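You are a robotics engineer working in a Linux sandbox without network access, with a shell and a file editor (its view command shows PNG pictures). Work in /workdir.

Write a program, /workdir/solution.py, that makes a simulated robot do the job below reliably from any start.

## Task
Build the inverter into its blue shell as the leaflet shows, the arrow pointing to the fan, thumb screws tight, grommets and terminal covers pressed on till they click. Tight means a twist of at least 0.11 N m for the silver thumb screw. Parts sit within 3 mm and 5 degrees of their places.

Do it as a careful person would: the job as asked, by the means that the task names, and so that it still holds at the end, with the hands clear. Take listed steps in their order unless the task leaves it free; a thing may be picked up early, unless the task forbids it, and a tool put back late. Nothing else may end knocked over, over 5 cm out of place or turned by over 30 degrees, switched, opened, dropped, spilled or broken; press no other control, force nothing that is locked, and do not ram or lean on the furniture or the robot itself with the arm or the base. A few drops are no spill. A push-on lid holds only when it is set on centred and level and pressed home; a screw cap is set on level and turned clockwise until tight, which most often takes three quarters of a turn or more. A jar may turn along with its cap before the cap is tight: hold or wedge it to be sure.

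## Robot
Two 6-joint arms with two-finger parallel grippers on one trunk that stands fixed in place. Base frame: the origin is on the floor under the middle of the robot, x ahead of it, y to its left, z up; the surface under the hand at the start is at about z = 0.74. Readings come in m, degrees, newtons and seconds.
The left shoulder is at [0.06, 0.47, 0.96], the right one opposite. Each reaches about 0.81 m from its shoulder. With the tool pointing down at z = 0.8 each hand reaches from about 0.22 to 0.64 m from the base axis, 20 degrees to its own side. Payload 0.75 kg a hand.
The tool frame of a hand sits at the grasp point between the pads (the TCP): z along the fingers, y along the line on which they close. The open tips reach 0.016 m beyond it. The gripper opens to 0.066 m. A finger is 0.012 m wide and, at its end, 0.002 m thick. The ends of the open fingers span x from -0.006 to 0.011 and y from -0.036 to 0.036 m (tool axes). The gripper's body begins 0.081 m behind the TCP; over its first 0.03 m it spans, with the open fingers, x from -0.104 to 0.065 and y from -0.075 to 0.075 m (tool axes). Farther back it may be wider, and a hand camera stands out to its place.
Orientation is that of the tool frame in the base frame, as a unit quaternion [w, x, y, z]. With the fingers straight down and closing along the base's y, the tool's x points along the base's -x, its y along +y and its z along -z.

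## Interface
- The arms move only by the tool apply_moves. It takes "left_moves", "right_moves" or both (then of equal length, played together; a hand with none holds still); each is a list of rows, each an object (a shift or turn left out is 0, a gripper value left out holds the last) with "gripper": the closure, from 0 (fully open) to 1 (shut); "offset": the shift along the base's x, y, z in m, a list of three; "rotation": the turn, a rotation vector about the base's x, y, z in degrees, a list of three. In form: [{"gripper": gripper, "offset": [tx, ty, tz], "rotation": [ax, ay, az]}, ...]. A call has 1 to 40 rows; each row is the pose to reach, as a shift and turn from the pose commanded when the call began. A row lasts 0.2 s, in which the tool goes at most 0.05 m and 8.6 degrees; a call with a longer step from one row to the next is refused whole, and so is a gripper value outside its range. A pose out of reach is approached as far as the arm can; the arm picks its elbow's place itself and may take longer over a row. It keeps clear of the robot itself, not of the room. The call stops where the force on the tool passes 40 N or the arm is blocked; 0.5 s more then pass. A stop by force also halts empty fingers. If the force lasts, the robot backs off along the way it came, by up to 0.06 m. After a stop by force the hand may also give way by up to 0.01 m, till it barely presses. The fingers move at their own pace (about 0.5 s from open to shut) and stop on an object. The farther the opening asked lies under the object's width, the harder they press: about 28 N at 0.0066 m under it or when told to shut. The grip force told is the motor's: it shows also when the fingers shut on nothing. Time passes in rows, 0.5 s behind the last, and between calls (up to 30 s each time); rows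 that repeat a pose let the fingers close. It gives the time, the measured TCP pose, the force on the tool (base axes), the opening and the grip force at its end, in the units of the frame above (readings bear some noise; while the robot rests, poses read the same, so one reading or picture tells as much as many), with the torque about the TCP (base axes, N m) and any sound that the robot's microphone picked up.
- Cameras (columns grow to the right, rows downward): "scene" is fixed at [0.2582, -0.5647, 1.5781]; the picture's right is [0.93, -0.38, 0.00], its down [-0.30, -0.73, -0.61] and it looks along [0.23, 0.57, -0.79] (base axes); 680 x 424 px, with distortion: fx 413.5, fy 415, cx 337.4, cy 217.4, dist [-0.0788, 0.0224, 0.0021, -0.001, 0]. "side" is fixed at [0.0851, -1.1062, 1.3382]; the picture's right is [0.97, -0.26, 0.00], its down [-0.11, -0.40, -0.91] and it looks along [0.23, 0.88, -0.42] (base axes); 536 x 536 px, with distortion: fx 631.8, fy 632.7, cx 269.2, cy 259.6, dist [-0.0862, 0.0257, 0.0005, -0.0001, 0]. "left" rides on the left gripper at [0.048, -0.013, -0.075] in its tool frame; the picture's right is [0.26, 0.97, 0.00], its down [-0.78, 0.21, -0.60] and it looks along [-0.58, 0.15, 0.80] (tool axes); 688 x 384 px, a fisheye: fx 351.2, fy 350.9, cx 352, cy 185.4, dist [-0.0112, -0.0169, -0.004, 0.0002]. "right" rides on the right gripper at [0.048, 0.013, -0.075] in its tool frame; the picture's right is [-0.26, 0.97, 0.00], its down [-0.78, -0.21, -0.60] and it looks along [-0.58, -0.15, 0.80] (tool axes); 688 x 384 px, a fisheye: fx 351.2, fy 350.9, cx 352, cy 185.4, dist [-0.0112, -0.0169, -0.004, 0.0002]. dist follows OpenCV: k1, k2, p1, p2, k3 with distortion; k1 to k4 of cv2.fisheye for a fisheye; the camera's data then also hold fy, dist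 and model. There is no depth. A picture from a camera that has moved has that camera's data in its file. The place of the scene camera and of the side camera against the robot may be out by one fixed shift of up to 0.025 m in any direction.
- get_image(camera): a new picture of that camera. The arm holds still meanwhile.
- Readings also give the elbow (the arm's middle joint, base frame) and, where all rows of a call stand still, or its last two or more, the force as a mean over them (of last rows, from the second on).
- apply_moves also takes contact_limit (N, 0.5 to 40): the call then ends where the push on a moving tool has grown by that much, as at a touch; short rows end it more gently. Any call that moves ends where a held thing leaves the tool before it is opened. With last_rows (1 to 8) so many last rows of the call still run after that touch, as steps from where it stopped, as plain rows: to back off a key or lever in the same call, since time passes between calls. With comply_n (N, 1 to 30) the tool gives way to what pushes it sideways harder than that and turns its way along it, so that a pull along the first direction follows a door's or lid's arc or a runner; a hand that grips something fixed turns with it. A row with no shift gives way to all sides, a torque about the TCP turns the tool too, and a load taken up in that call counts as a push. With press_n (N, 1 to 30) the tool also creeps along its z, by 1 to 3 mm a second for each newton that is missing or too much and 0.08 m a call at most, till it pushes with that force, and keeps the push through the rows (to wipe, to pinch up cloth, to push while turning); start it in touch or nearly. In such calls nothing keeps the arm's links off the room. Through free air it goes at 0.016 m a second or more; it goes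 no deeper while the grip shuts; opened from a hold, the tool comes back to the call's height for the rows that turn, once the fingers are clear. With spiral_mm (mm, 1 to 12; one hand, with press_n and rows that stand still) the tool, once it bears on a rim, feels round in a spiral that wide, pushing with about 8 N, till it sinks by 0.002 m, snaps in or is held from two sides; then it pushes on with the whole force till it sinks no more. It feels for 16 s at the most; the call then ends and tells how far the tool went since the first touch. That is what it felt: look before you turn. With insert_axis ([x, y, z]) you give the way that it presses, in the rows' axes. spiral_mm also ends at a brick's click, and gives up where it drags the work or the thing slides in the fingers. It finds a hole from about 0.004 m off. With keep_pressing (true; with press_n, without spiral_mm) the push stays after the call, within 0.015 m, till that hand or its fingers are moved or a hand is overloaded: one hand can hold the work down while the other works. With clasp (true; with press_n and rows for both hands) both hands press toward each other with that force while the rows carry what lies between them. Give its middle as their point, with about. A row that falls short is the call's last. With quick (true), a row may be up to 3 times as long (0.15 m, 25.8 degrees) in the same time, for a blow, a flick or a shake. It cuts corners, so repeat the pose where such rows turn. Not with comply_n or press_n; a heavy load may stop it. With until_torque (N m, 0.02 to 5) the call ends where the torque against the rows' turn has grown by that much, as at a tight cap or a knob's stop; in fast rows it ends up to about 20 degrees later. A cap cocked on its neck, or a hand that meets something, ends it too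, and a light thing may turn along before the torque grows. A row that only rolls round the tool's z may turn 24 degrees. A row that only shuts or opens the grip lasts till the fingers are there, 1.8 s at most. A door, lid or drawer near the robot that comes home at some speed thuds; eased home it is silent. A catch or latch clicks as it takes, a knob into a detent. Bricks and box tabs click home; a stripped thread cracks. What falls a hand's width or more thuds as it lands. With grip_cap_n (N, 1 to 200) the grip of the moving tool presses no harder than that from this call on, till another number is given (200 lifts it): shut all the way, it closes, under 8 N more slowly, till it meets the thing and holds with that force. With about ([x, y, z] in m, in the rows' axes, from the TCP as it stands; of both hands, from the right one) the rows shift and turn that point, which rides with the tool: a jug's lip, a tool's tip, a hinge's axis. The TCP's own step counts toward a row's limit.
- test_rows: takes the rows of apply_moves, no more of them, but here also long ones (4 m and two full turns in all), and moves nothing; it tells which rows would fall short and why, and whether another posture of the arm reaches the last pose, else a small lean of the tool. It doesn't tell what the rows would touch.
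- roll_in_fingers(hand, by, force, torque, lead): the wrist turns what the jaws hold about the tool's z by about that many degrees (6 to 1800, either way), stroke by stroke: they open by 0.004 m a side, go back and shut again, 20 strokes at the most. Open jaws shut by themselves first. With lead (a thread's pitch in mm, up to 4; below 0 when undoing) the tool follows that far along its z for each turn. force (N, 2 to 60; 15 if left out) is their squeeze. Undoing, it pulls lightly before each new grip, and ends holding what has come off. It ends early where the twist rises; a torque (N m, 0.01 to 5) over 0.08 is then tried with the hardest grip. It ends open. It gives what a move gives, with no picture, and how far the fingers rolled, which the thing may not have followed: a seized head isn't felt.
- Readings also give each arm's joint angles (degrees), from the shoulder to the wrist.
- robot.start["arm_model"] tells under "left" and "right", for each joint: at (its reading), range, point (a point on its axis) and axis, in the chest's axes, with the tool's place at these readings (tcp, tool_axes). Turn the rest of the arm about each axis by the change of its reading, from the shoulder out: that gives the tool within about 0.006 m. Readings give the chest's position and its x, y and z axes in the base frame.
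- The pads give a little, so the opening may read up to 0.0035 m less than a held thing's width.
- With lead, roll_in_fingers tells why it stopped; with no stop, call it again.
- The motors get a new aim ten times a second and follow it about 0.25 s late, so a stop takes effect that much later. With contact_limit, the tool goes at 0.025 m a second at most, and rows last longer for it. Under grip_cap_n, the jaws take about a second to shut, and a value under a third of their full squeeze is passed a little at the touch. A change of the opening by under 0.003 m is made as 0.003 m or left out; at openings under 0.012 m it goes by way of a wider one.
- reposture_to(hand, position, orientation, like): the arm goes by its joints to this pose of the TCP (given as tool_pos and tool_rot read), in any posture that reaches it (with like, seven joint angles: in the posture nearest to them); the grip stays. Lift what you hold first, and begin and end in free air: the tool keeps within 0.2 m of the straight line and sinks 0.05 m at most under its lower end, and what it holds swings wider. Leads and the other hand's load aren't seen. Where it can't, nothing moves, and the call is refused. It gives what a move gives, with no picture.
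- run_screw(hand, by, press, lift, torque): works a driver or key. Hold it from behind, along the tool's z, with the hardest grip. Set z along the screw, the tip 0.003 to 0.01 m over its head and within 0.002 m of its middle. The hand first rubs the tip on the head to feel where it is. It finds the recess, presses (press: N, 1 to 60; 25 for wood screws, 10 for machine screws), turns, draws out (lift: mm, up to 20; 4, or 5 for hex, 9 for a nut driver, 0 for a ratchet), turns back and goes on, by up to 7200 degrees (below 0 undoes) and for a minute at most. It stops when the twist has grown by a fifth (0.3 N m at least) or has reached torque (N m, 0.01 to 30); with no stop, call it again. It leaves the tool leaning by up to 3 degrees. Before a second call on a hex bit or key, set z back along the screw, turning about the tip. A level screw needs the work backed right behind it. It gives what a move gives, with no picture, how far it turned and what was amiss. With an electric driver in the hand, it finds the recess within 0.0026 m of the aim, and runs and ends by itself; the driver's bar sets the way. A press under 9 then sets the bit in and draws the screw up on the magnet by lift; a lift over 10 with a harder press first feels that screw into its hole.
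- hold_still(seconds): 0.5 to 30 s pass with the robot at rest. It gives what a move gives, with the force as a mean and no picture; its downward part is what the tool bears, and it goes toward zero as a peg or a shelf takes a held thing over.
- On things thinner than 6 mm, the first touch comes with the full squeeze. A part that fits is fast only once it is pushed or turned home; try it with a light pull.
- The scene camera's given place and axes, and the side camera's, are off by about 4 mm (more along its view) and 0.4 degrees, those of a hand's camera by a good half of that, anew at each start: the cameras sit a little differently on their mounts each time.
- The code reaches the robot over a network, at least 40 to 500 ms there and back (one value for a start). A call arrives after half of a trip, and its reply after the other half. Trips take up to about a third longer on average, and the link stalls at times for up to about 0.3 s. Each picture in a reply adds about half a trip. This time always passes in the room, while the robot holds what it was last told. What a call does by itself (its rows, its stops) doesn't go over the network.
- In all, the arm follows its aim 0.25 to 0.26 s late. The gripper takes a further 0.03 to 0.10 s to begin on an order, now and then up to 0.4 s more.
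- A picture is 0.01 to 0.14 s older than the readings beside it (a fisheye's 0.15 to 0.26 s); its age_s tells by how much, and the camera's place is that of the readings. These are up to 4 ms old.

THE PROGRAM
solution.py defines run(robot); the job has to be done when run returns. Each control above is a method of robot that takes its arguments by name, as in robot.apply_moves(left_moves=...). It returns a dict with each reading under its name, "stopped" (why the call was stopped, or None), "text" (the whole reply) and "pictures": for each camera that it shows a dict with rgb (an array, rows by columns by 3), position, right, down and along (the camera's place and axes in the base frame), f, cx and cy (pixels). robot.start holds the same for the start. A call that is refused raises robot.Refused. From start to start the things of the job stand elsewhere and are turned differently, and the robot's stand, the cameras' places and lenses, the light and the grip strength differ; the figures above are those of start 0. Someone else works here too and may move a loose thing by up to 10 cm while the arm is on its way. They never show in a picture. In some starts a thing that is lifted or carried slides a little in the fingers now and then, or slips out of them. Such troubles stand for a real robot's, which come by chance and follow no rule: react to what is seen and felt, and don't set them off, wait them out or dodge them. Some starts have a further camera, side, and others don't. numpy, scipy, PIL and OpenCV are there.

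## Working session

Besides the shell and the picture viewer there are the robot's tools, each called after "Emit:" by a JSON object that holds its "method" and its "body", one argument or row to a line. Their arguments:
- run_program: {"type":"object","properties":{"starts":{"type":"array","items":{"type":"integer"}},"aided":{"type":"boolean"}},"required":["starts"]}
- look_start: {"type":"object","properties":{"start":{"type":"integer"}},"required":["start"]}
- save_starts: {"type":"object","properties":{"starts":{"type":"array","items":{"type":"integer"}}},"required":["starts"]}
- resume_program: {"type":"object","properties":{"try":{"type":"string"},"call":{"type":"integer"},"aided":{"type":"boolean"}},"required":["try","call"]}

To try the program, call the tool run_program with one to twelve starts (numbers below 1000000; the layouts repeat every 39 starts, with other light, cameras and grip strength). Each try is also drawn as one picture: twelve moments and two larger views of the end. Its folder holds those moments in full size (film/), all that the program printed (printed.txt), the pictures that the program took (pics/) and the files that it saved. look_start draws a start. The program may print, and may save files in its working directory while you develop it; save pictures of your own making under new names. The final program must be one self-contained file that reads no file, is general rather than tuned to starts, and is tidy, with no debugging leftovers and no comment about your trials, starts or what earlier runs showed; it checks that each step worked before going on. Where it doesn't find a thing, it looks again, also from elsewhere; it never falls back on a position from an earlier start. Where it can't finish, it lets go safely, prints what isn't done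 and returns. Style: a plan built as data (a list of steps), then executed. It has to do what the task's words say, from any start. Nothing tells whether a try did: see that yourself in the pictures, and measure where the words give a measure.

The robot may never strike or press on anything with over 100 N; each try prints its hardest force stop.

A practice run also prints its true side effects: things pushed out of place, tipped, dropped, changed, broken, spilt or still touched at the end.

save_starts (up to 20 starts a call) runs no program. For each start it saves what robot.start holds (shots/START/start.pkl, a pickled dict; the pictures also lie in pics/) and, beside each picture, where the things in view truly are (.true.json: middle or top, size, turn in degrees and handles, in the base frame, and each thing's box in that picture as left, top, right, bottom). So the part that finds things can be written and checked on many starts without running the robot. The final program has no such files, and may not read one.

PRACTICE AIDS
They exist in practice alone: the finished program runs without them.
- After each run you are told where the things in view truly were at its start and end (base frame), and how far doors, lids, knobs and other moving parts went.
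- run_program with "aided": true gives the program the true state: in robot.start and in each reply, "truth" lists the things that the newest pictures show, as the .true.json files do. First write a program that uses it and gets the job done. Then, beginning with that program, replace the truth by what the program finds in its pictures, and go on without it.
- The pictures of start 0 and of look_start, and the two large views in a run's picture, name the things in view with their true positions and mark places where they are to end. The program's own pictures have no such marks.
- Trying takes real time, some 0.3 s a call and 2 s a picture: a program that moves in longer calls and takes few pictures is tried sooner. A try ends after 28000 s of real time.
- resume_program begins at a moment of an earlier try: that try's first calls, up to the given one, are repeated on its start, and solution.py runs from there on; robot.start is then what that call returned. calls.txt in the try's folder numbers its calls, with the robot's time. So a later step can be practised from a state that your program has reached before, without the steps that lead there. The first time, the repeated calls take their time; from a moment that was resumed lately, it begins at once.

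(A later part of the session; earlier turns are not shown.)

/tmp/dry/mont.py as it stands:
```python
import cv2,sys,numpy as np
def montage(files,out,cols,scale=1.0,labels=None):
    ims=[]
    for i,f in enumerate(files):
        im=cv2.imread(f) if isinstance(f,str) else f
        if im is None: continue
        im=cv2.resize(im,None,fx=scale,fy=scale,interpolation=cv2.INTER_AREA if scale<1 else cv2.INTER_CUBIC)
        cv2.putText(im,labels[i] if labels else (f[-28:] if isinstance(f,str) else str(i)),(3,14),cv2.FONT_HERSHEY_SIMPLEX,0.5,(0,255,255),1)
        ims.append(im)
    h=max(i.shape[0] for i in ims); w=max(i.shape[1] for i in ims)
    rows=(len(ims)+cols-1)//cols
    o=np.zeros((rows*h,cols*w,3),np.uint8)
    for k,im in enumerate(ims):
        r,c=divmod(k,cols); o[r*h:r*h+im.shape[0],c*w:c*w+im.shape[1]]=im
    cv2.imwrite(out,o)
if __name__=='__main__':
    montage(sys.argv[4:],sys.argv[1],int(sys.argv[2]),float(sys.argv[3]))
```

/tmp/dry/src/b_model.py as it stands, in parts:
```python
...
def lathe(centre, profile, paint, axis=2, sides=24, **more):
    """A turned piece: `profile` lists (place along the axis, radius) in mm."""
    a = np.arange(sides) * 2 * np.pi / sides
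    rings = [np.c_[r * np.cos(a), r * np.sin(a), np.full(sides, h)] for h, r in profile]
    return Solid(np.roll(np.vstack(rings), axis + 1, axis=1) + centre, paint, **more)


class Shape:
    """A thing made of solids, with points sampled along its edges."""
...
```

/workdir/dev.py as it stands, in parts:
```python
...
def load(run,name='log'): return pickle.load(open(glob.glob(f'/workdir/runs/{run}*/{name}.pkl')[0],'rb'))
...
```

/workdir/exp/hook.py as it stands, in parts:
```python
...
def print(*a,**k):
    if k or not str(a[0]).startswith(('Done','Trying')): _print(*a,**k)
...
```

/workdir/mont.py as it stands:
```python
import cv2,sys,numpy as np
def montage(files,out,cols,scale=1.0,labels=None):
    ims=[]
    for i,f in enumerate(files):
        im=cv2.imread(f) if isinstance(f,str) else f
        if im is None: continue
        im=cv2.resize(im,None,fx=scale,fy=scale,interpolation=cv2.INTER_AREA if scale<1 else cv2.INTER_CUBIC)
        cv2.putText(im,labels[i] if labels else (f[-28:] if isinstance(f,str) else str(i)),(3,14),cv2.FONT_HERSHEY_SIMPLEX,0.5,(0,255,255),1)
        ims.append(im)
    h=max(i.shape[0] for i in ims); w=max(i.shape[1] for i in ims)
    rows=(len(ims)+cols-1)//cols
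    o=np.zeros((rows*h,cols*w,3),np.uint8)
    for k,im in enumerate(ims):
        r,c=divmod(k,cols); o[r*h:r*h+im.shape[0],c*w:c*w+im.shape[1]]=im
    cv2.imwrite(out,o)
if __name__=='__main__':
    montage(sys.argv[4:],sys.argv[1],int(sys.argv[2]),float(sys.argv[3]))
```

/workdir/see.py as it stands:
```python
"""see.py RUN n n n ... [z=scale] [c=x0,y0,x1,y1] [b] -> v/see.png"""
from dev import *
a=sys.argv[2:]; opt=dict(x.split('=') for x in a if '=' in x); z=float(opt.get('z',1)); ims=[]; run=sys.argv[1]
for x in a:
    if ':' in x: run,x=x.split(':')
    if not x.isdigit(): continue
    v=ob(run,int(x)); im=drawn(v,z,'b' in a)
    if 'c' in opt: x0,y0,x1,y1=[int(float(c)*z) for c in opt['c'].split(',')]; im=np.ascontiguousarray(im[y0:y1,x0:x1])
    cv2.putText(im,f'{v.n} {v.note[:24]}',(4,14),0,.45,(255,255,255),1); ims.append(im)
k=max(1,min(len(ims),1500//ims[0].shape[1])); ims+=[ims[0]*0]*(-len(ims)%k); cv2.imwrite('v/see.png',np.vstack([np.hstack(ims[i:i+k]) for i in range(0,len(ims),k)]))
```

```bash
cd /workdir && python - <<'E'
import json,glob
d=json.load(open(glob.glob('shots/8/**/*scene*.true.json',recursive=True)[0])); d=d if isinstance(d,list) else d.get('things',d)
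print([(x['name'][:7],[round(c*1e3) for c in x['centre']],x['tilt']) for x in d if 'grom' in x['name'] or 'board' in x['name'] or 'liner' in x['name']])
E
sed -n 70,76p runs/035_start8/log.txt | cut -c1-150; g() { awk -v p="t=$2 " '$0~p{f=1} f{print} f&&/TROUBLE/{exit}' runs/035_start$1/log.txt | grep "^ o" | awk '{print $1,$3}' | tr '\n' ' '; echo; }; g 0 2090; g 1 2499; g 1 2527; g 1 2597; g 6 2041; g 12 1072;  g 12 1100; g 8 4127
```

```text
[('pale gr', [475, 295, 758], 0), ('tested ', [360, 331, 764], 0), ('black r', [272, -10, 749], 0), ('black r', [454, 173, 749], 0), ('black r', [243, 244, 749], 0), ('black r', [345, 176, 749], 0)]
  -> gro2[344. 177. 748.] y-0 t0 true[345. 176. 749.] y-70.0 t0
== t=123 c=54 cpu=25 inspect grommet [299.7 -67.5 748.6]
 o25 l low:0.86/1.4 strip:0.78/1.6 up:0.95/2.4 gro0:0.95/1.8 | blk:0.00(14)
 o26 r low:0.85/0.7 strip:0.99/0.8 up:0.88/0.5 gro0:0.89/0.8 | 
  -> gro3 lost true[272. -10. 749.] y-24.0 t0
  search thumb screw 0.88/418@0.351,-0.073 0.83/369@0.556,-0.022 0.72/320@0.446,-0.350 0.68/304@0.261,0.170
== t=138 c=59 cpu=27 inspect thumb screw [354.3 -78.2 747.4]
o299 red:0.76/1.7 o300 low:1.00/0.5 o301 low:0.64/0.2 o302 red:0.75/0.1 o303 red:0.75/0.1 o304 red:0.75/0.0 o305 low:0.97/0.8 o306 low:0.63/0.2 o307 low:0.86/1.3 
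o301 red:0.54/12.0 o302 red:0.50/6.7 
o304 red:0.57/1.5 o305 red:0.57/0.8 
o312 gro1:0.89/3.3 
o331 low:0.52/6.1 o332 low:0.70/2.5 o333 low:0.96/0.8 o334 red:0.43/1.4 o335 red:0.50/0.0 o336 red:0.53/0.0 o337 red:0.61/0.0 
o167 pad:0.53/1.1 o168 pad:0.52/0.4 
o170 pad:0.57/6.5 o171 pad:0.56/0.4 
o833 blk:0.43/2.2 o834 strip:0.98/3.0 o835 low:1.00/0.4 o836 low:0.83/0.7 o837 low:0.80/0.1 o838 low:0.81/0.4 o839 low:0.97/1.8 o840 low:1.00/0.3 o841 low:0.83/0.3 
```

```bash
cd /workdir && python see.py 035_start0 299 302 304 306 035_start1:301 304 305 312 035_start6:334 336 337 035_start3:331 035_start12:167 168 170 035_start8:833 z=1.5 c=210,20,460,230 && cp v/see.png v/a.png && python see.py 035_start8 1 2 3 z=0.72 b
```

```text
(no output)
```

View /workdir/v/a.png

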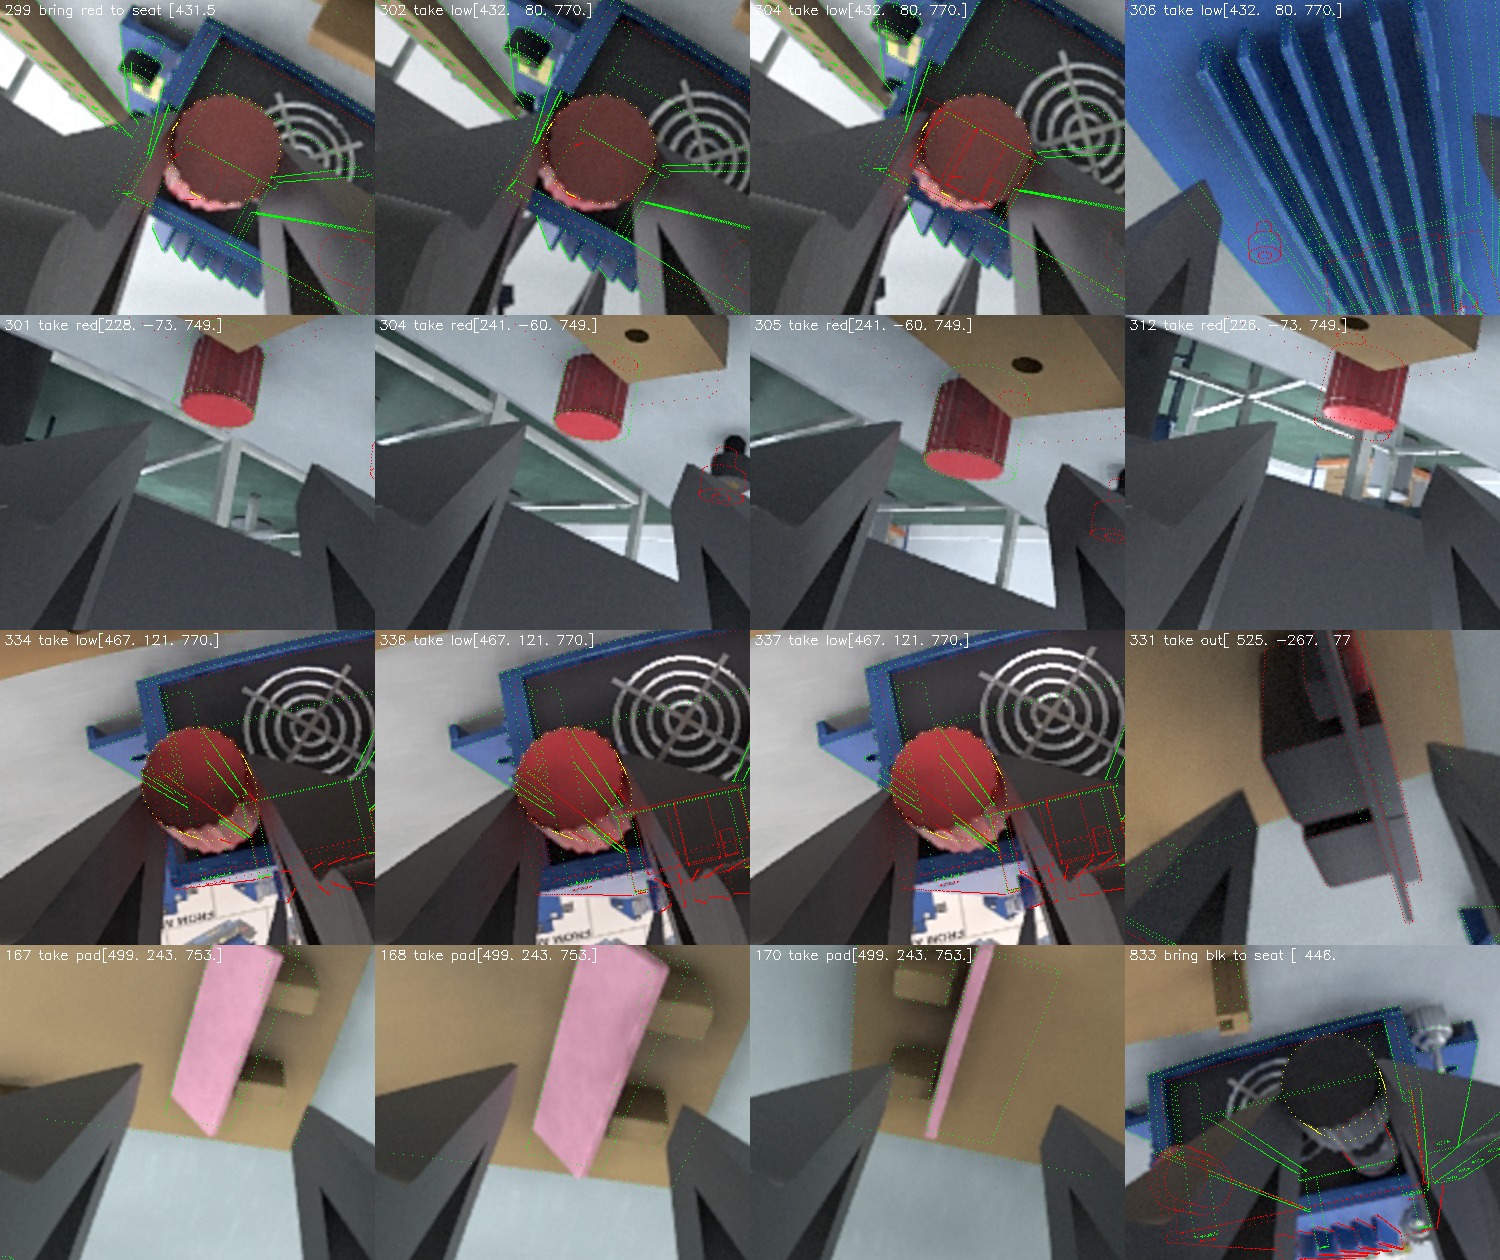

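View /workdir/v/see.png

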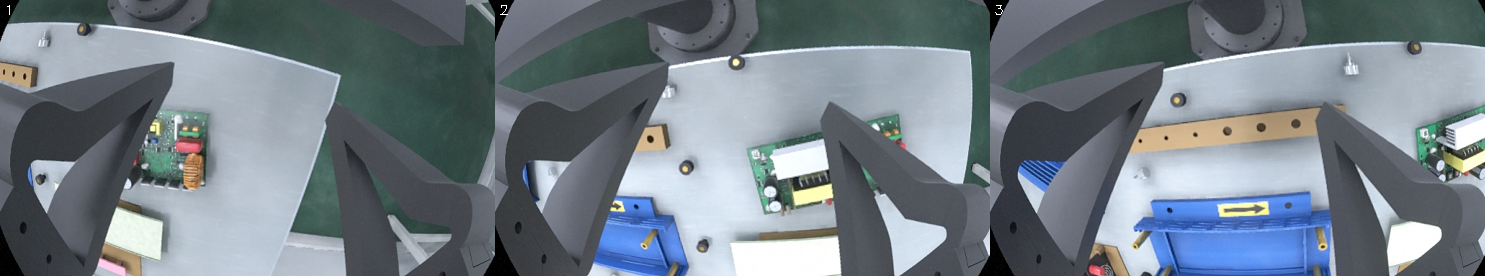

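```bash
cd /workdir && cp -r src old/src_ctx10a && grep -c "left the tool" runs/035_*/log.txt | tr '\n' ' '; grep -h "left the tool" runs/035_*/log.txt | grep TROUBLE | grep -v wind | cut -c1-170; cat > /tmp/d.py <<'E'
from dev import *
def face(r,top,paint,depth=9): return Shape([lathe((0,0,0),[(top-.1,r),(top,r)],paint),lathe((0,0,0),[(top-depth,r-.05),(top-.1,r-.05)],'any',drawn=False)],0.7)
data=[]
for run in sorted(glob.glob('runs/035_*')):
    run=run[5:]
    for f in sorted(glob.glob(f'runs/{run}/o???.pkl')):
        d=pickle.load(open(f,'rb'))
        if d['load'] is not None and d['things'][d['load']][0] in('thumb screw','red cover','black cover'):
            data.append((run,int(f[-7:-4]),d['things'][d['load']][0],d['note']))
pickle.dump(data,open('v/held.pkl','wb')); print(len(data))
E
PYTHONPATH=$PYTHONPATH:. python /tmp/d.py
```

```text
runs/035_start0/log.txt:0 runs/035_start1/log.txt:6 runs/035_start12/log.txt:0 runs/035_start2/log.txt:0 runs/035_start21/log.txt:0 runs/035_start3/log.txt:10 runs/035_start6/log.txt:4 runs/035_start8/log.txt:0 runs/035_start9/log.txt:2    TROUBLE ('the left hand was stopped in row 2 (left hand): the held thing left the tool; the commanded pose is now the measured one',) @ play < steer < glide < enter < 
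   TROUBLE ('the left hand was stopped in row 29 (left hand): the held thing left the tool; the commanded pose is now the measured one',) @ play < steer < go < travel < a
   TROUBLE ('the right hand was stopped in row 5 (right hand): the held thing left the tool; the commanded pose is now the measured one',) @ play < steer < glide < pick <
526
```

```bash
cd /workdir && wc -l src/*.py && cat src/a_geom.py src/b_model.py src/c_view.py src/d_fit.py
```

```text
   124 src/a_geom.py
   112 src/b_model.py
   124 src/c_view.py
    96 src/d_fit.py
   258 src/e_parts.py
    58 src/f_arm.py
   163 src/g_world.py
   249 src/h_arm.py
   181 src/i_cell.py
   142 src/j_find.py
   120 src/k_survey.py
   158 src/l_ways.py
   177 src/m_stance.py
   284 src/n_skill.py
   228 src/o_fit.py
    53 src/p_plan.py
    70 src/q_run.py
  2597 total
import itertools
from collections import namedtuple
from contextlib import contextmanager, suppress
from dataclasses import dataclass, replace
from functools import cache, cached_property

import cv2
import numpy as np
from scipy.linalg import block_diag
from scipy.sparse import coo_matrix
from scipy.sparse.csgraph import dijkstra
from scipy.spatial import ConvexHull
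from scipy.spatial.transform import Rotation

MM = 0.001
TABLE = 0.74
X, Y, Z = np.eye(3)


class Trouble(Exception):
    """Something went otherwise than planned."""


class Blind(Trouble):
    """No camera can get to see a spot."""


class Stopped(Trouble):
    """The robot broke off a move."""


# ---------------------------------------------------------------- poses (4 x 4 matrices)

def pose(p=(0, 0, 0), R=None):
    T = np.eye(4)
    T[:3, 3] = p
    if R is not None:
        T[:3, :3] = R
    return T


def shift(x=0.0, y=0.0, z=0.0):
    return pose((x, y, z))


def turn(axis, degrees):
    a = np.radians(degrees)
    K = skew(axis)
    return pose(R=np.eye(3) + np.sin(a) * K + (1 - np.cos(a)) * K @ K)


def skew(v):
    return np.array([[0, -v[2], v[1]], [v[2], 0, -v[0]], [-v[1], v[0], 0]], float)


def inv(T):
    return pose(-T[:3, :3].T @ T[:3, 3], T[:3, :3].T)


def apply(T, points):
    return np.asarray(points, float) @ T[:3, :3].T + T[:3, 3]


def twist(T):
    """A pose as six numbers: its shift and its rotation vector (radians)."""
    return np.r_[T[:3, 3], cv2.Rodrigues(np.ascontiguousarray(T[:3, :3]))[0].ravel()]


def untwist(v):
    return pose(v[:3], cv2.Rodrigues(np.array(v[3:], float))[0])


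def unit(v):
    return v / (np.linalg.norm(v, axis=-1, keepdims=True) + 1e-12)


def norm(v):
    return float(np.linalg.norm(v))


def angle_between(a, b):
    return float(np.degrees(np.arccos(np.clip(unit(a) @ unit(b), -1, 1))))


def gap_between(A, B):
    """How far apart two poses are, in metres and degrees."""
    v = twist(inv(A) @ B)
    return norm(v[:3]), np.degrees(norm(v[3:]))


def heading(v):
    return float(np.degrees(np.arctan2(v[1], v[0])))


def wrap(degrees):
    return (degrees + 180.0) % 360.0 - 180.0


def flat(x, y, yaw=0.0, z=TABLE):
    return shift(x, y, z) @ turn(Z, yaw)


def spins(T, count):
    """The poses that look the same for a part with that many like sides about its z."""
    return np.array([T @ turn(Z, 360 * k / count) for k in range(count)])


def blend(A, B, t):
    """The pose a fraction t of the way from A to B."""
    return A @ untwist(t * twist(inv(A) @ B))


def adjoint(T):
    """Turns a twist in a frame into the same twist as seen from where that frame has the pose T."""
    return np.block([[T[:3, :3], skew(T[:3, 3]) @ T[:3, :3]], [np.zeros((3, 3)), T[:3, :3]]])


def doubt(mm, degrees):
    """A covariance of a twist from its spreads along and about the three axes."""
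    return np.diag(np.r_[np.ones(3) * mm * MM, np.radians(np.ones(3) * degrees)] ** 2)


def carried(T, covariance):
    return adjoint(T) @ covariance @ adjoint(T).T


# ---------------------------------------------------------------- shapes of things

class Solid:
    """A convex piece of one paint. Edges flatter than `crease` show only in outline."""

    def __init__(self, corners, paint, crease=35, drawn=True):
        self.corners = np.array(corners, float) * MM
        self.paint, self.drawn = paint, drawn
        hull = ConvexHull(self.corners)
        eq = hull.equations
        self.planes = eq[np.unique(eq.round(6), axis=0, return_index=True)[1]]
        self.edges = []
        for i, (face, around) in enumerate(zip(hull.simplices, hull.neighbors)):
            for k, j in enumerate(around):
                bend = eq[i, :3] @ eq[j, :3]
                if j > i and bend < 0.99999:
                    a, b = self.corners[np.delete(face, k)]
                    self.edges.append((a, b, eq[i, :3], eq[j, :3], bend < np.cos(np.radians(crease))))


def box(x, y, z, paint, **more):
    return Solid(list(itertools.product(x, y, z)), paint, **more)


def lathe(centre, profile, paint, axis=2, sides=24, **more):
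    """A turned piece: `profile` lists (place along the axis, radius) in mm."""
    a = np.arange(sides) * 2 * np.pi / sides
    rings = [np.c_[r * np.cos(a), r * np.sin(a), np.full(sides, h)] for h, r in profile]
    return Solid(np.roll(np.vstack(rings), axis + 1, axis=1) + centre, paint, **more)


class Shape:
    """A thing made of solids, with points sampled along its edges."""

    def __init__(self, solids, spacing=2.0):
        self.solids, self.spacing = solids, spacing * MM
        self.planes = np.vstack([s.planes for s in solids])
        self.first = np.cumsum([0] + [len(s.planes) for s in solids[:-1]])
        self.paints = np.array([s.paint for s in solids] + [""])
        self.corners = np.vstack([s.corners for s in solids])
        self.low, self.high = self.corners.min(axis=0), self.corners.max(axis=0)
        self.middle, self.radius = (self.low + self.high) / 2, norm(self.high - self.low) / 2

    def depth(self, points):
        """Roughly the distance of each point from the shape; below zero inside it."""
        d = points @ self.planes[:, :3].T + self.planes[:, 3]
        return np.maximum.reduceat(d, self.first, axis=1).min(axis=1)

    def cast(self, eye, rays):
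        """For each ray from the eye: how far it gets, the solid it meets (-1 for none), the normal there."""
        height = (self.planes[:, :3] @ eye + self.planes[:, 3]).astype(np.float32)
        slope = rays.astype(np.float32) @ self.planes[:, :3].T.astype(np.float32)
        slope[np.abs(slope) < 1e-9] = 1e-9
        t = -height / slope
        enter = np.maximum.reduceat(np.where(slope < 0, t, 0), self.first, axis=1)
        leave = np.minimum.reduceat(np.where(slope > 0, t, np.inf), self.first, axis=1)
        enter[enter >= leave] = np.inf
        far = enter.min(axis=1)
        face = np.abs(t - np.minimum(far, 9.0)[:, None]).argmin(axis=1)
        return far, np.where(np.isfinite(far), enter.argmin(axis=1), -1), self.planes[face, :3]

    @cached_property
    def probes(self):
        """Points along all edges, for telling how near the shape comes to another."""
        step = min(3 * self.spacing, self.radius / 2)
        points = np.vstack([np.linspace(a, b, int(norm(b - a) / step) + 2) for s in self.solids for a, b, *_ in s.edges])
        return points[np.unique((points / (step / 3)).round(), axis=0, return_index=True)[1]]

    @cached_property
    def hull(self):
        return self.corners[ConvexHull(self.corners).vertices]

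    @cached_property
    def footprint(self):
        """Points that stand for the ground which the shape takes up."""
        grid = np.mgrid[self.low[0]:self.high[0]:0.014, self.low[1]:self.high[1]:0.014, 0:1].reshape(3, -1).T + (0, 0, 1.8 * MM)
        points = np.vstack([self.hull, self.probes, grid[self.depth(grid) < 0]])
        level = points[:, :2] if self.radius > 0.02 else points
        return np.float32(points[np.unique((level / 0.008).round(), axis=0, return_index=True)[1]])

    @cached_property
    def samples(self):
        rows = []
        for k, solid in enumerate(self.solids):
            for a, b, n1, n2, sharp in solid.edges if solid.drawn else ():
                count = max(1, round(norm(b - a) / self.spacing))
                for t in (np.arange(count) + 0.5) / count:
                    rows.append(np.r_[a + t * (b - a), unit(b - a), n1, n2, sharp, k])
        return np.array(rows)

    def outline(self, eye):
        """The edge samples that can be seen from the eye: their rows in `samples`."""
        s = self.samples
        rays = s[:, :3] - eye
        front1, front2 = (rays * s[:, 6:9]).sum(1) < 0, (rays * s[:, 9:12]).sum(1) < 0
        index = np.flatnonzero(np.where(s[:, 12] > 0, front1 | front2, front1 ^ front2))
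        length = np.linalg.norm(rays[index], axis=1)
        return index[self.cast(eye, rays[index] / length[:, None])[0] > length - 0.3 * MM]


def separation(a, at_a, b, at_b, far):
    """Roughly the distance between two shapes at two poses, told up to `far`."""
    nearest = far
    if norm(apply(at_a, a.middle) - apply(at_b, b.middle)) < a.radius + b.radius + far:
        for one, other, T in ((a, b, inv(at_b) @ at_a), (b, a, inv(at_a) @ at_b)):
            P = apply(T, one.probes)
            P = P[((P > other.low - far) & (P < other.high + far)).all(axis=1)]
            if len(P):
                nearest = min(nearest, other.depth(P).min())
    return nearest


# ---------------------------------------------------------------- pictures

class View:
    """A picture with its lens; `T` is the camera's pose in the base frame. `greys` gathers what grey looks like to that camera."""

    def __init__(self, picture, greys=None):
        self.rgb = picture["rgb"]
        self.some = self.rgb[2::6, 2::6].reshape(-1, 3) + np.float32(1)
        self.greys = [] if greys is None else greys
        if len(self.greys) < 12:
            self.greys.append(unit(self.grey(np.array([0.95, 1.0, 1.02]), 0.14)))
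        self.f = np.array([picture["f"], picture.get("fy", picture["f"])])
        self.c = np.array([picture["cx"], picture["cy"]])
        self.dist = np.array(picture.get("dist", np.zeros(5)), float)
        self.fisheye = picture.get("model") == "fisheye"
        self.size = np.array(self.rgb.shape[1::-1])
        axes = np.c_[picture["right"], picture["down"], picture["along"]]
        self.T = pose(picture["position"], Rotation.from_matrix(axes).as_matrix())
        self.clear, self.paints = np.ones(self.rgb.shape[:2], np.uint8), {}

    def pixels(self, P):
        """Where points given in the camera's frame fall in the picture."""
        k = self.dist
        if self.fisheye:
            r = np.hypot(P[..., 0], P[..., 1]) + 1e-12
            t = np.arctan2(r, P[..., 2])
            u = np.minimum(t, 1.25) ** 2
            bent = t * (1 + u * (k[0] + u * (k[1] + u * (k[2] + u * k[3]))))
            return P[..., :2] * (bent / r)[..., None] * self.f + self.c
        x, y = np.moveaxis(P[..., :2] / np.maximum(P[..., 2:], 1e-3), -1, 0)
        u = np.minimum(x * x + y * y, 1.5)
        g = 1 + u * (k[0] + u * (k[1] + u * k[4]))
        bent = np.stack([x * g + 2 * k[2] * x * y + k[3] * (u + 2 * x * x),
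                         y * g + 2 * k[3] * x * y + k[2] * (u + 2 * y * y)], -1)
        return bent * self.f + self.c

    def rays(self, uv):
        """Unit rays in the camera's frame through pixels."""
        K = np.array([[self.f[0], 0, self.c[0]], [0, self.f[1], self.c[1]], [0, 0, 1]])
        undo = cv2.fisheye.undistortPoints if self.fisheye else cv2.undistortPoints
        xy = undo(np.array(uv, float).reshape(-1, 1, 2), K, self.dist).reshape(-1, 2)
        return unit(np.c_[xy, np.ones(len(xy))])

    def project(self, points):
        return self.pixels(apply(inv(self.T), points))

    def on_level(self, uv, z):
        """Where the rays through pixels meet the level z."""
        rays = self.rays(uv) @ self.T[:3, :3].T
        return self.T[:3, 3] + rays * ((z - self.T[2, 3]) / np.minimum(rays[:, 2:], -1e-3))

    def sample(self, image, uv):
        uv = np.asarray(uv, np.float32)
        uv = uv if uv.ndim == 3 else uv[None]
        return cv2.remap(image, uv[..., 0], uv[..., 1], cv2.INTER_LINEAR)

    def grey(self, cast, tolerance):
        """The colours of the brighter pixels that are grey under a colour cast."""
        some = self.some / cast
        bright = some.mean(axis=1)
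        grey = (np.ptp(some, axis=1) < tolerance * bright) & (bright > max(70, 0.5 * np.percentile(bright, 85)))
        return np.vstack([self.some[grey], np.tile(160 * cast, (40, 1))])

    @cached_property
    def colour(self):
        """The picture, smoothed and scaled so that the grey bench is about (1, 1, 1)."""
        cast = np.median(np.vstack(self.greys), axis=0) * np.sqrt(3)
        return cv2.GaussianBlur(self.rgb.astype(np.float32), (0, 0), 0.7) / np.float32(cast * np.median(self.grey(cast, 0.08) / cast))

    @cached_property
    def light(self):
        return np.log(self.colour.mean(axis=2) + 0.05)

    @cached_property
    def grain(self):
        """By how much the colour of a plain surface changes over two pixels."""
        return np.percentile(np.linalg.norm(self.colour[::5, 2:] - self.colour[::5, :-2], axis=2), 45)

    def shows(self, paint):
        """How well each pixel suits a paint. Bare metal differs from the bench only in its fine glints."""
        if paint not in self.paints:
            like = likeness(paint, self.colour)
            if paint == "silver":
                fine = cv2.GaussianBlur(self.light, (0, 0), 0.6)
                glints = cv2.GaussianBlur(np.abs(fine - cv2.GaussianBlur(fine, (0, 0), 1.6)), (0, 0), 1.2)
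                apart = cv2.erode(np.uint8(cv2.GaussianBlur(like * (self.light > -1.05), (0, 0), 1.5) > 0.6) * self.clear, np.ones((7, 7)))
                like = cv2.morphologyEx(np.clip(glints / np.median(glints) / 1.3 - 1.35, 0, 1) * apart, cv2.MORPH_CLOSE, np.ones((5, 5)))
            self.paints[paint] = np.uint8(255 * like)
        return self.paints[paint]


# Each paint: its hue (degrees) and how far that may be off, its range of saturation, its range of brightness.
PAINTS = {
    "blue": (221, 12, (0.42, 1.0), (0.12, 9.0)),
    "yellow": (52, 13, (0.35, 1.0), (0.55, 9.0)),
    "brass": (42, 12, (0.2, 1.0), (0.15, 9.0)),
    "wood": (30, 8, (0.32, 1.0), (0.15, 9.0)),
    "red": (356, 12, (0.50, 1.0), (0.30, 9.0)),
    "pink": (342, 14, (0.17, 0.62), (0.65, 9.0)),
    "green": (140, 32, (0.28, 1.0), (0.10, 9.0)),
    "pale": (66, 26, (0.08, 0.30), (0.75, 9.0)),
    "silver": (0, 180, (0.0, 0.30), (0.15, 9.0)),
    "white": (0, 180, (0.0, 0.20), (1.05, 9.0)),
    "copper": (26, 8, (0.40, 1.0), (0.3, 9.0)),
    "black": (0, 180, (0.0, 0.42), (0.0, 0.52)),
    "bench": (0, 180, (0.0, 0.11), (0.5, 1.45)),
    "paper": (0, 180, (0.0, 0.22), (1.3, 9.0)),
    "any": (0, 180, (0.0, 1.0), (0.0, 9.0)),
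}


def likeness(paint, colour):
    """How well colours (last axis) suit a paint, from 0 to 1."""
    hue, spread, saturation, brightness = PAINTS[paint]
    h, s, v = np.moveaxis(cv2.cvtColor(np.ascontiguousarray(colour, np.float32), cv2.COLOR_RGB2HSV), -1, 0)

    def ramp(x):
        return np.clip(0.5 + x, 0, 1)

    return (ramp((1.5 * spread - np.abs(wrap(h - hue))) / spread)
            * ramp((s - saturation[0]) / (0.5 * saturation[0]) if saturation[0] else 1) * ramp((saturation[1] - s) / 0.15 if saturation[1] < 1 else 1)
            * ramp((v - brightness[0]) / (0.5 * brightness[0]) if brightness[0] else 1) * ramp((brightness[1] - v) / 0.3))


# ---------------------------------------------------------------- fitting a shape to a picture

Edges = namedtuple("Edges", "index points normals targets weights bold")
Fit = namedtuple("Fit", "T cover seen spread")


def find_edges(view, shape, seen_as, reach, hidden_by=()):
    """Search `reach` pixels to both sides of each visible edge sample for that edge in the picture.

    `seen_as` is the shape's pose in the camera's frame; `hidden_by` lists other (shape, pose) pairs there.
    """
    eye = inv(seen_as)[:3, 3]
    index = shape.outline(eye)
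    P = apply(seen_as, shape.samples[index, :3])
    uv = view.pixels(P)
    along = view.pixels(P + 0.1 * MM * shape.samples[index, 3:6] @ seen_as[:3, :3].T) - uv
    normals = unit(along[:, ::-1] * (1, -1))
    keep = (P[:, 2] > 0.01) & ((uv > 3) & (uv < view.size - 4)).all(axis=1)
    if keep.any():
        keep[keep] = view.sample(view.clear, uv[keep])[0] > 0
    for other, T in hidden_by:
        keep &= other.cast(inv(T)[:3, 3], unit(P) @ T[:3, :3])[0] > np.linalg.norm(P, axis=1) - MM
    index, uv, normals = index[keep], uv[keep], normals[keep]
    if not len(index):
        return Edges(index, np.zeros((0, 3)), normals, uv, np.zeros(0), np.zeros(0, bool))

    (far_a, a, face_a), (far_b, b, face_b) = (
        shape.cast(eye, view.rays(uv + side * normals) @ seen_as[:3, :3]) for side in (-1.5, 1.5))
    paint_a, paint_b = shape.paints[a], shape.paints[b]
    bold = paint_a != paint_b
    creased = (a >= 0) & ((face_a * face_b).sum(axis=1) < 0.85) & (reach <= 2)
    keep = bold | creased
    index, uv, normals, paint_a, paint_b, bold = (x[keep] for x in (index, uv, normals, paint_a, paint_b, bold))
    if not len(index):
        return Edges(index, np.zeros((0, 3)), normals, uv, np.zeros(0), bold)

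    steps = np.arange(-reach - 2, reach + 3)
    line = uv[:, None] + steps[:, None] * normals[:, None]
    faint = shape.paints[0] == "silver"
    colour = np.mean([view.sample(view.colour, line + k * normals[:, None, ::-1] * (1, -1)) for k in ((-2, 0, 2) if faint else (0,))], axis=0)
    clear = view.sample(view.clear, line) > 0
    change = np.linalg.norm(colour[:, 2:] - colour[:, :-2], axis=2)
    before, here, after = change[:, :-2], change[:, 1:-1], change[:, 2:]
    score = np.tanh((here - 1.5 * view.grain) / 0.05 if faint else here / 0.12)
    score *= (here >= before) & (here > after) & clear[:, :-4] & clear[:, 4:]
    if faint:
        outward = (np.int8(paint_b == "") - (paint_a == ""))[:, None]
        score *= 1 - 0.6 * np.abs(outward) * view.sample(view.shows("silver"), line[:, 2:-2] + 6 * (outward * normals)[:, None]) / 255
    for paint in set(paint_a[bold]) | set(paint_b[bold]):
        if paint:
            like = likeness(paint, colour)
            for own, other, inner, outer in ((paint_a, paint_b, like[:, :-4], like[:, 4:]), (paint_b, paint_a, like[:, 4:], like[:, :-4])):
                rows = bold & (own == paint)
                score[rows] *= inner[rows]
                rows &= (other == "") & (paint not in ("silver", "any"))
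                score[rows] *= 1 - 0.85 * outer[rows]
    best = (score * np.exp(-0.5 * (steps[2:-2] / (reach + 0.5)) ** 2)).argmax(axis=1)
    pick = np.arange(len(index)), best
    fine = 0.5 * (after[pick] - before[pick]) / np.maximum(2 * here[pick] - before[pick] - after[pick], 1e-6)
    targets = uv + (steps[2:-2][best] + np.clip(fine, -0.5, 0.5))[:, None] * normals
    weights = np.where(score[pick] > 0.12, score[pick], 0) * np.where(bold, 1.0, 0.3)
    return Edges(index, shape.samples[index, :3], normals, targets, weights, bold)


def edge_misfit(view, seen_as, edges):
    """How far each edge lies off in pixels, and how that changes with a twist of the shape."""
    P = apply(seen_as, edges.points)
    uv = view.pixels(P)
    pull = np.stack([((view.pixels(P + 1e-5 * axis) - uv) * edges.normals).sum(axis=1)
                     for axis in seen_as[:3, :3].T], axis=1) / 1e-5
    return ((edges.targets - uv) * edges.normals).sum(axis=1), np.c_[pull, np.cross(edges.points, pull)]


def fit_shape(view, shape, guess, spread, reaches=(14, 10, 6, 4, 2, 2), hidden_by=(), start=None):
    """Fit a shape's pose (base frame) to a picture, given a guess and its covariance in the shape's frame."""
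    to_camera = inv(view.T)
    hidden_by = [(other, to_camera @ T) for other, T in hidden_by]
    expected = to_camera @ guess
    seen_as = expected if start is None else to_camera @ start
    prior = information = np.linalg.inv(spread)
    cover = seen = 0
    for reach in reaches:
        edges = find_edges(view, shape, seen_as, reach, hidden_by)
        seen = int(edges.bold.sum())
        if (edges.weights > 0).sum() < 6:
            return Fit(view.T @ seen_as, 0.0, seen, spread)
        for scale in (max(0.5, reach / 2), max(0.5, reach / 4), max(0.5, reach / 6)):
            miss, J = edge_misfit(view, seen_as, edges)
            w = edges.weights / (1 + (miss / scale) ** 2) ** 2 / (1 + scale ** 2)
            information = prior + J.T @ (w[:, None] * J)
            step = np.linalg.solve(information, J.T @ (w * miss) - prior @ twist(inv(expected) @ seen_as))
            seen_as = seen_as @ untwist(step)
        cover = float(((np.abs(miss) < max(1.0, reach / 3)) & (edges.weights > 0) & edges.bold).sum()) / max(seen, 1)
    return Fit(view.T @ seen_as, cover, seen, np.linalg.inv(information))
```

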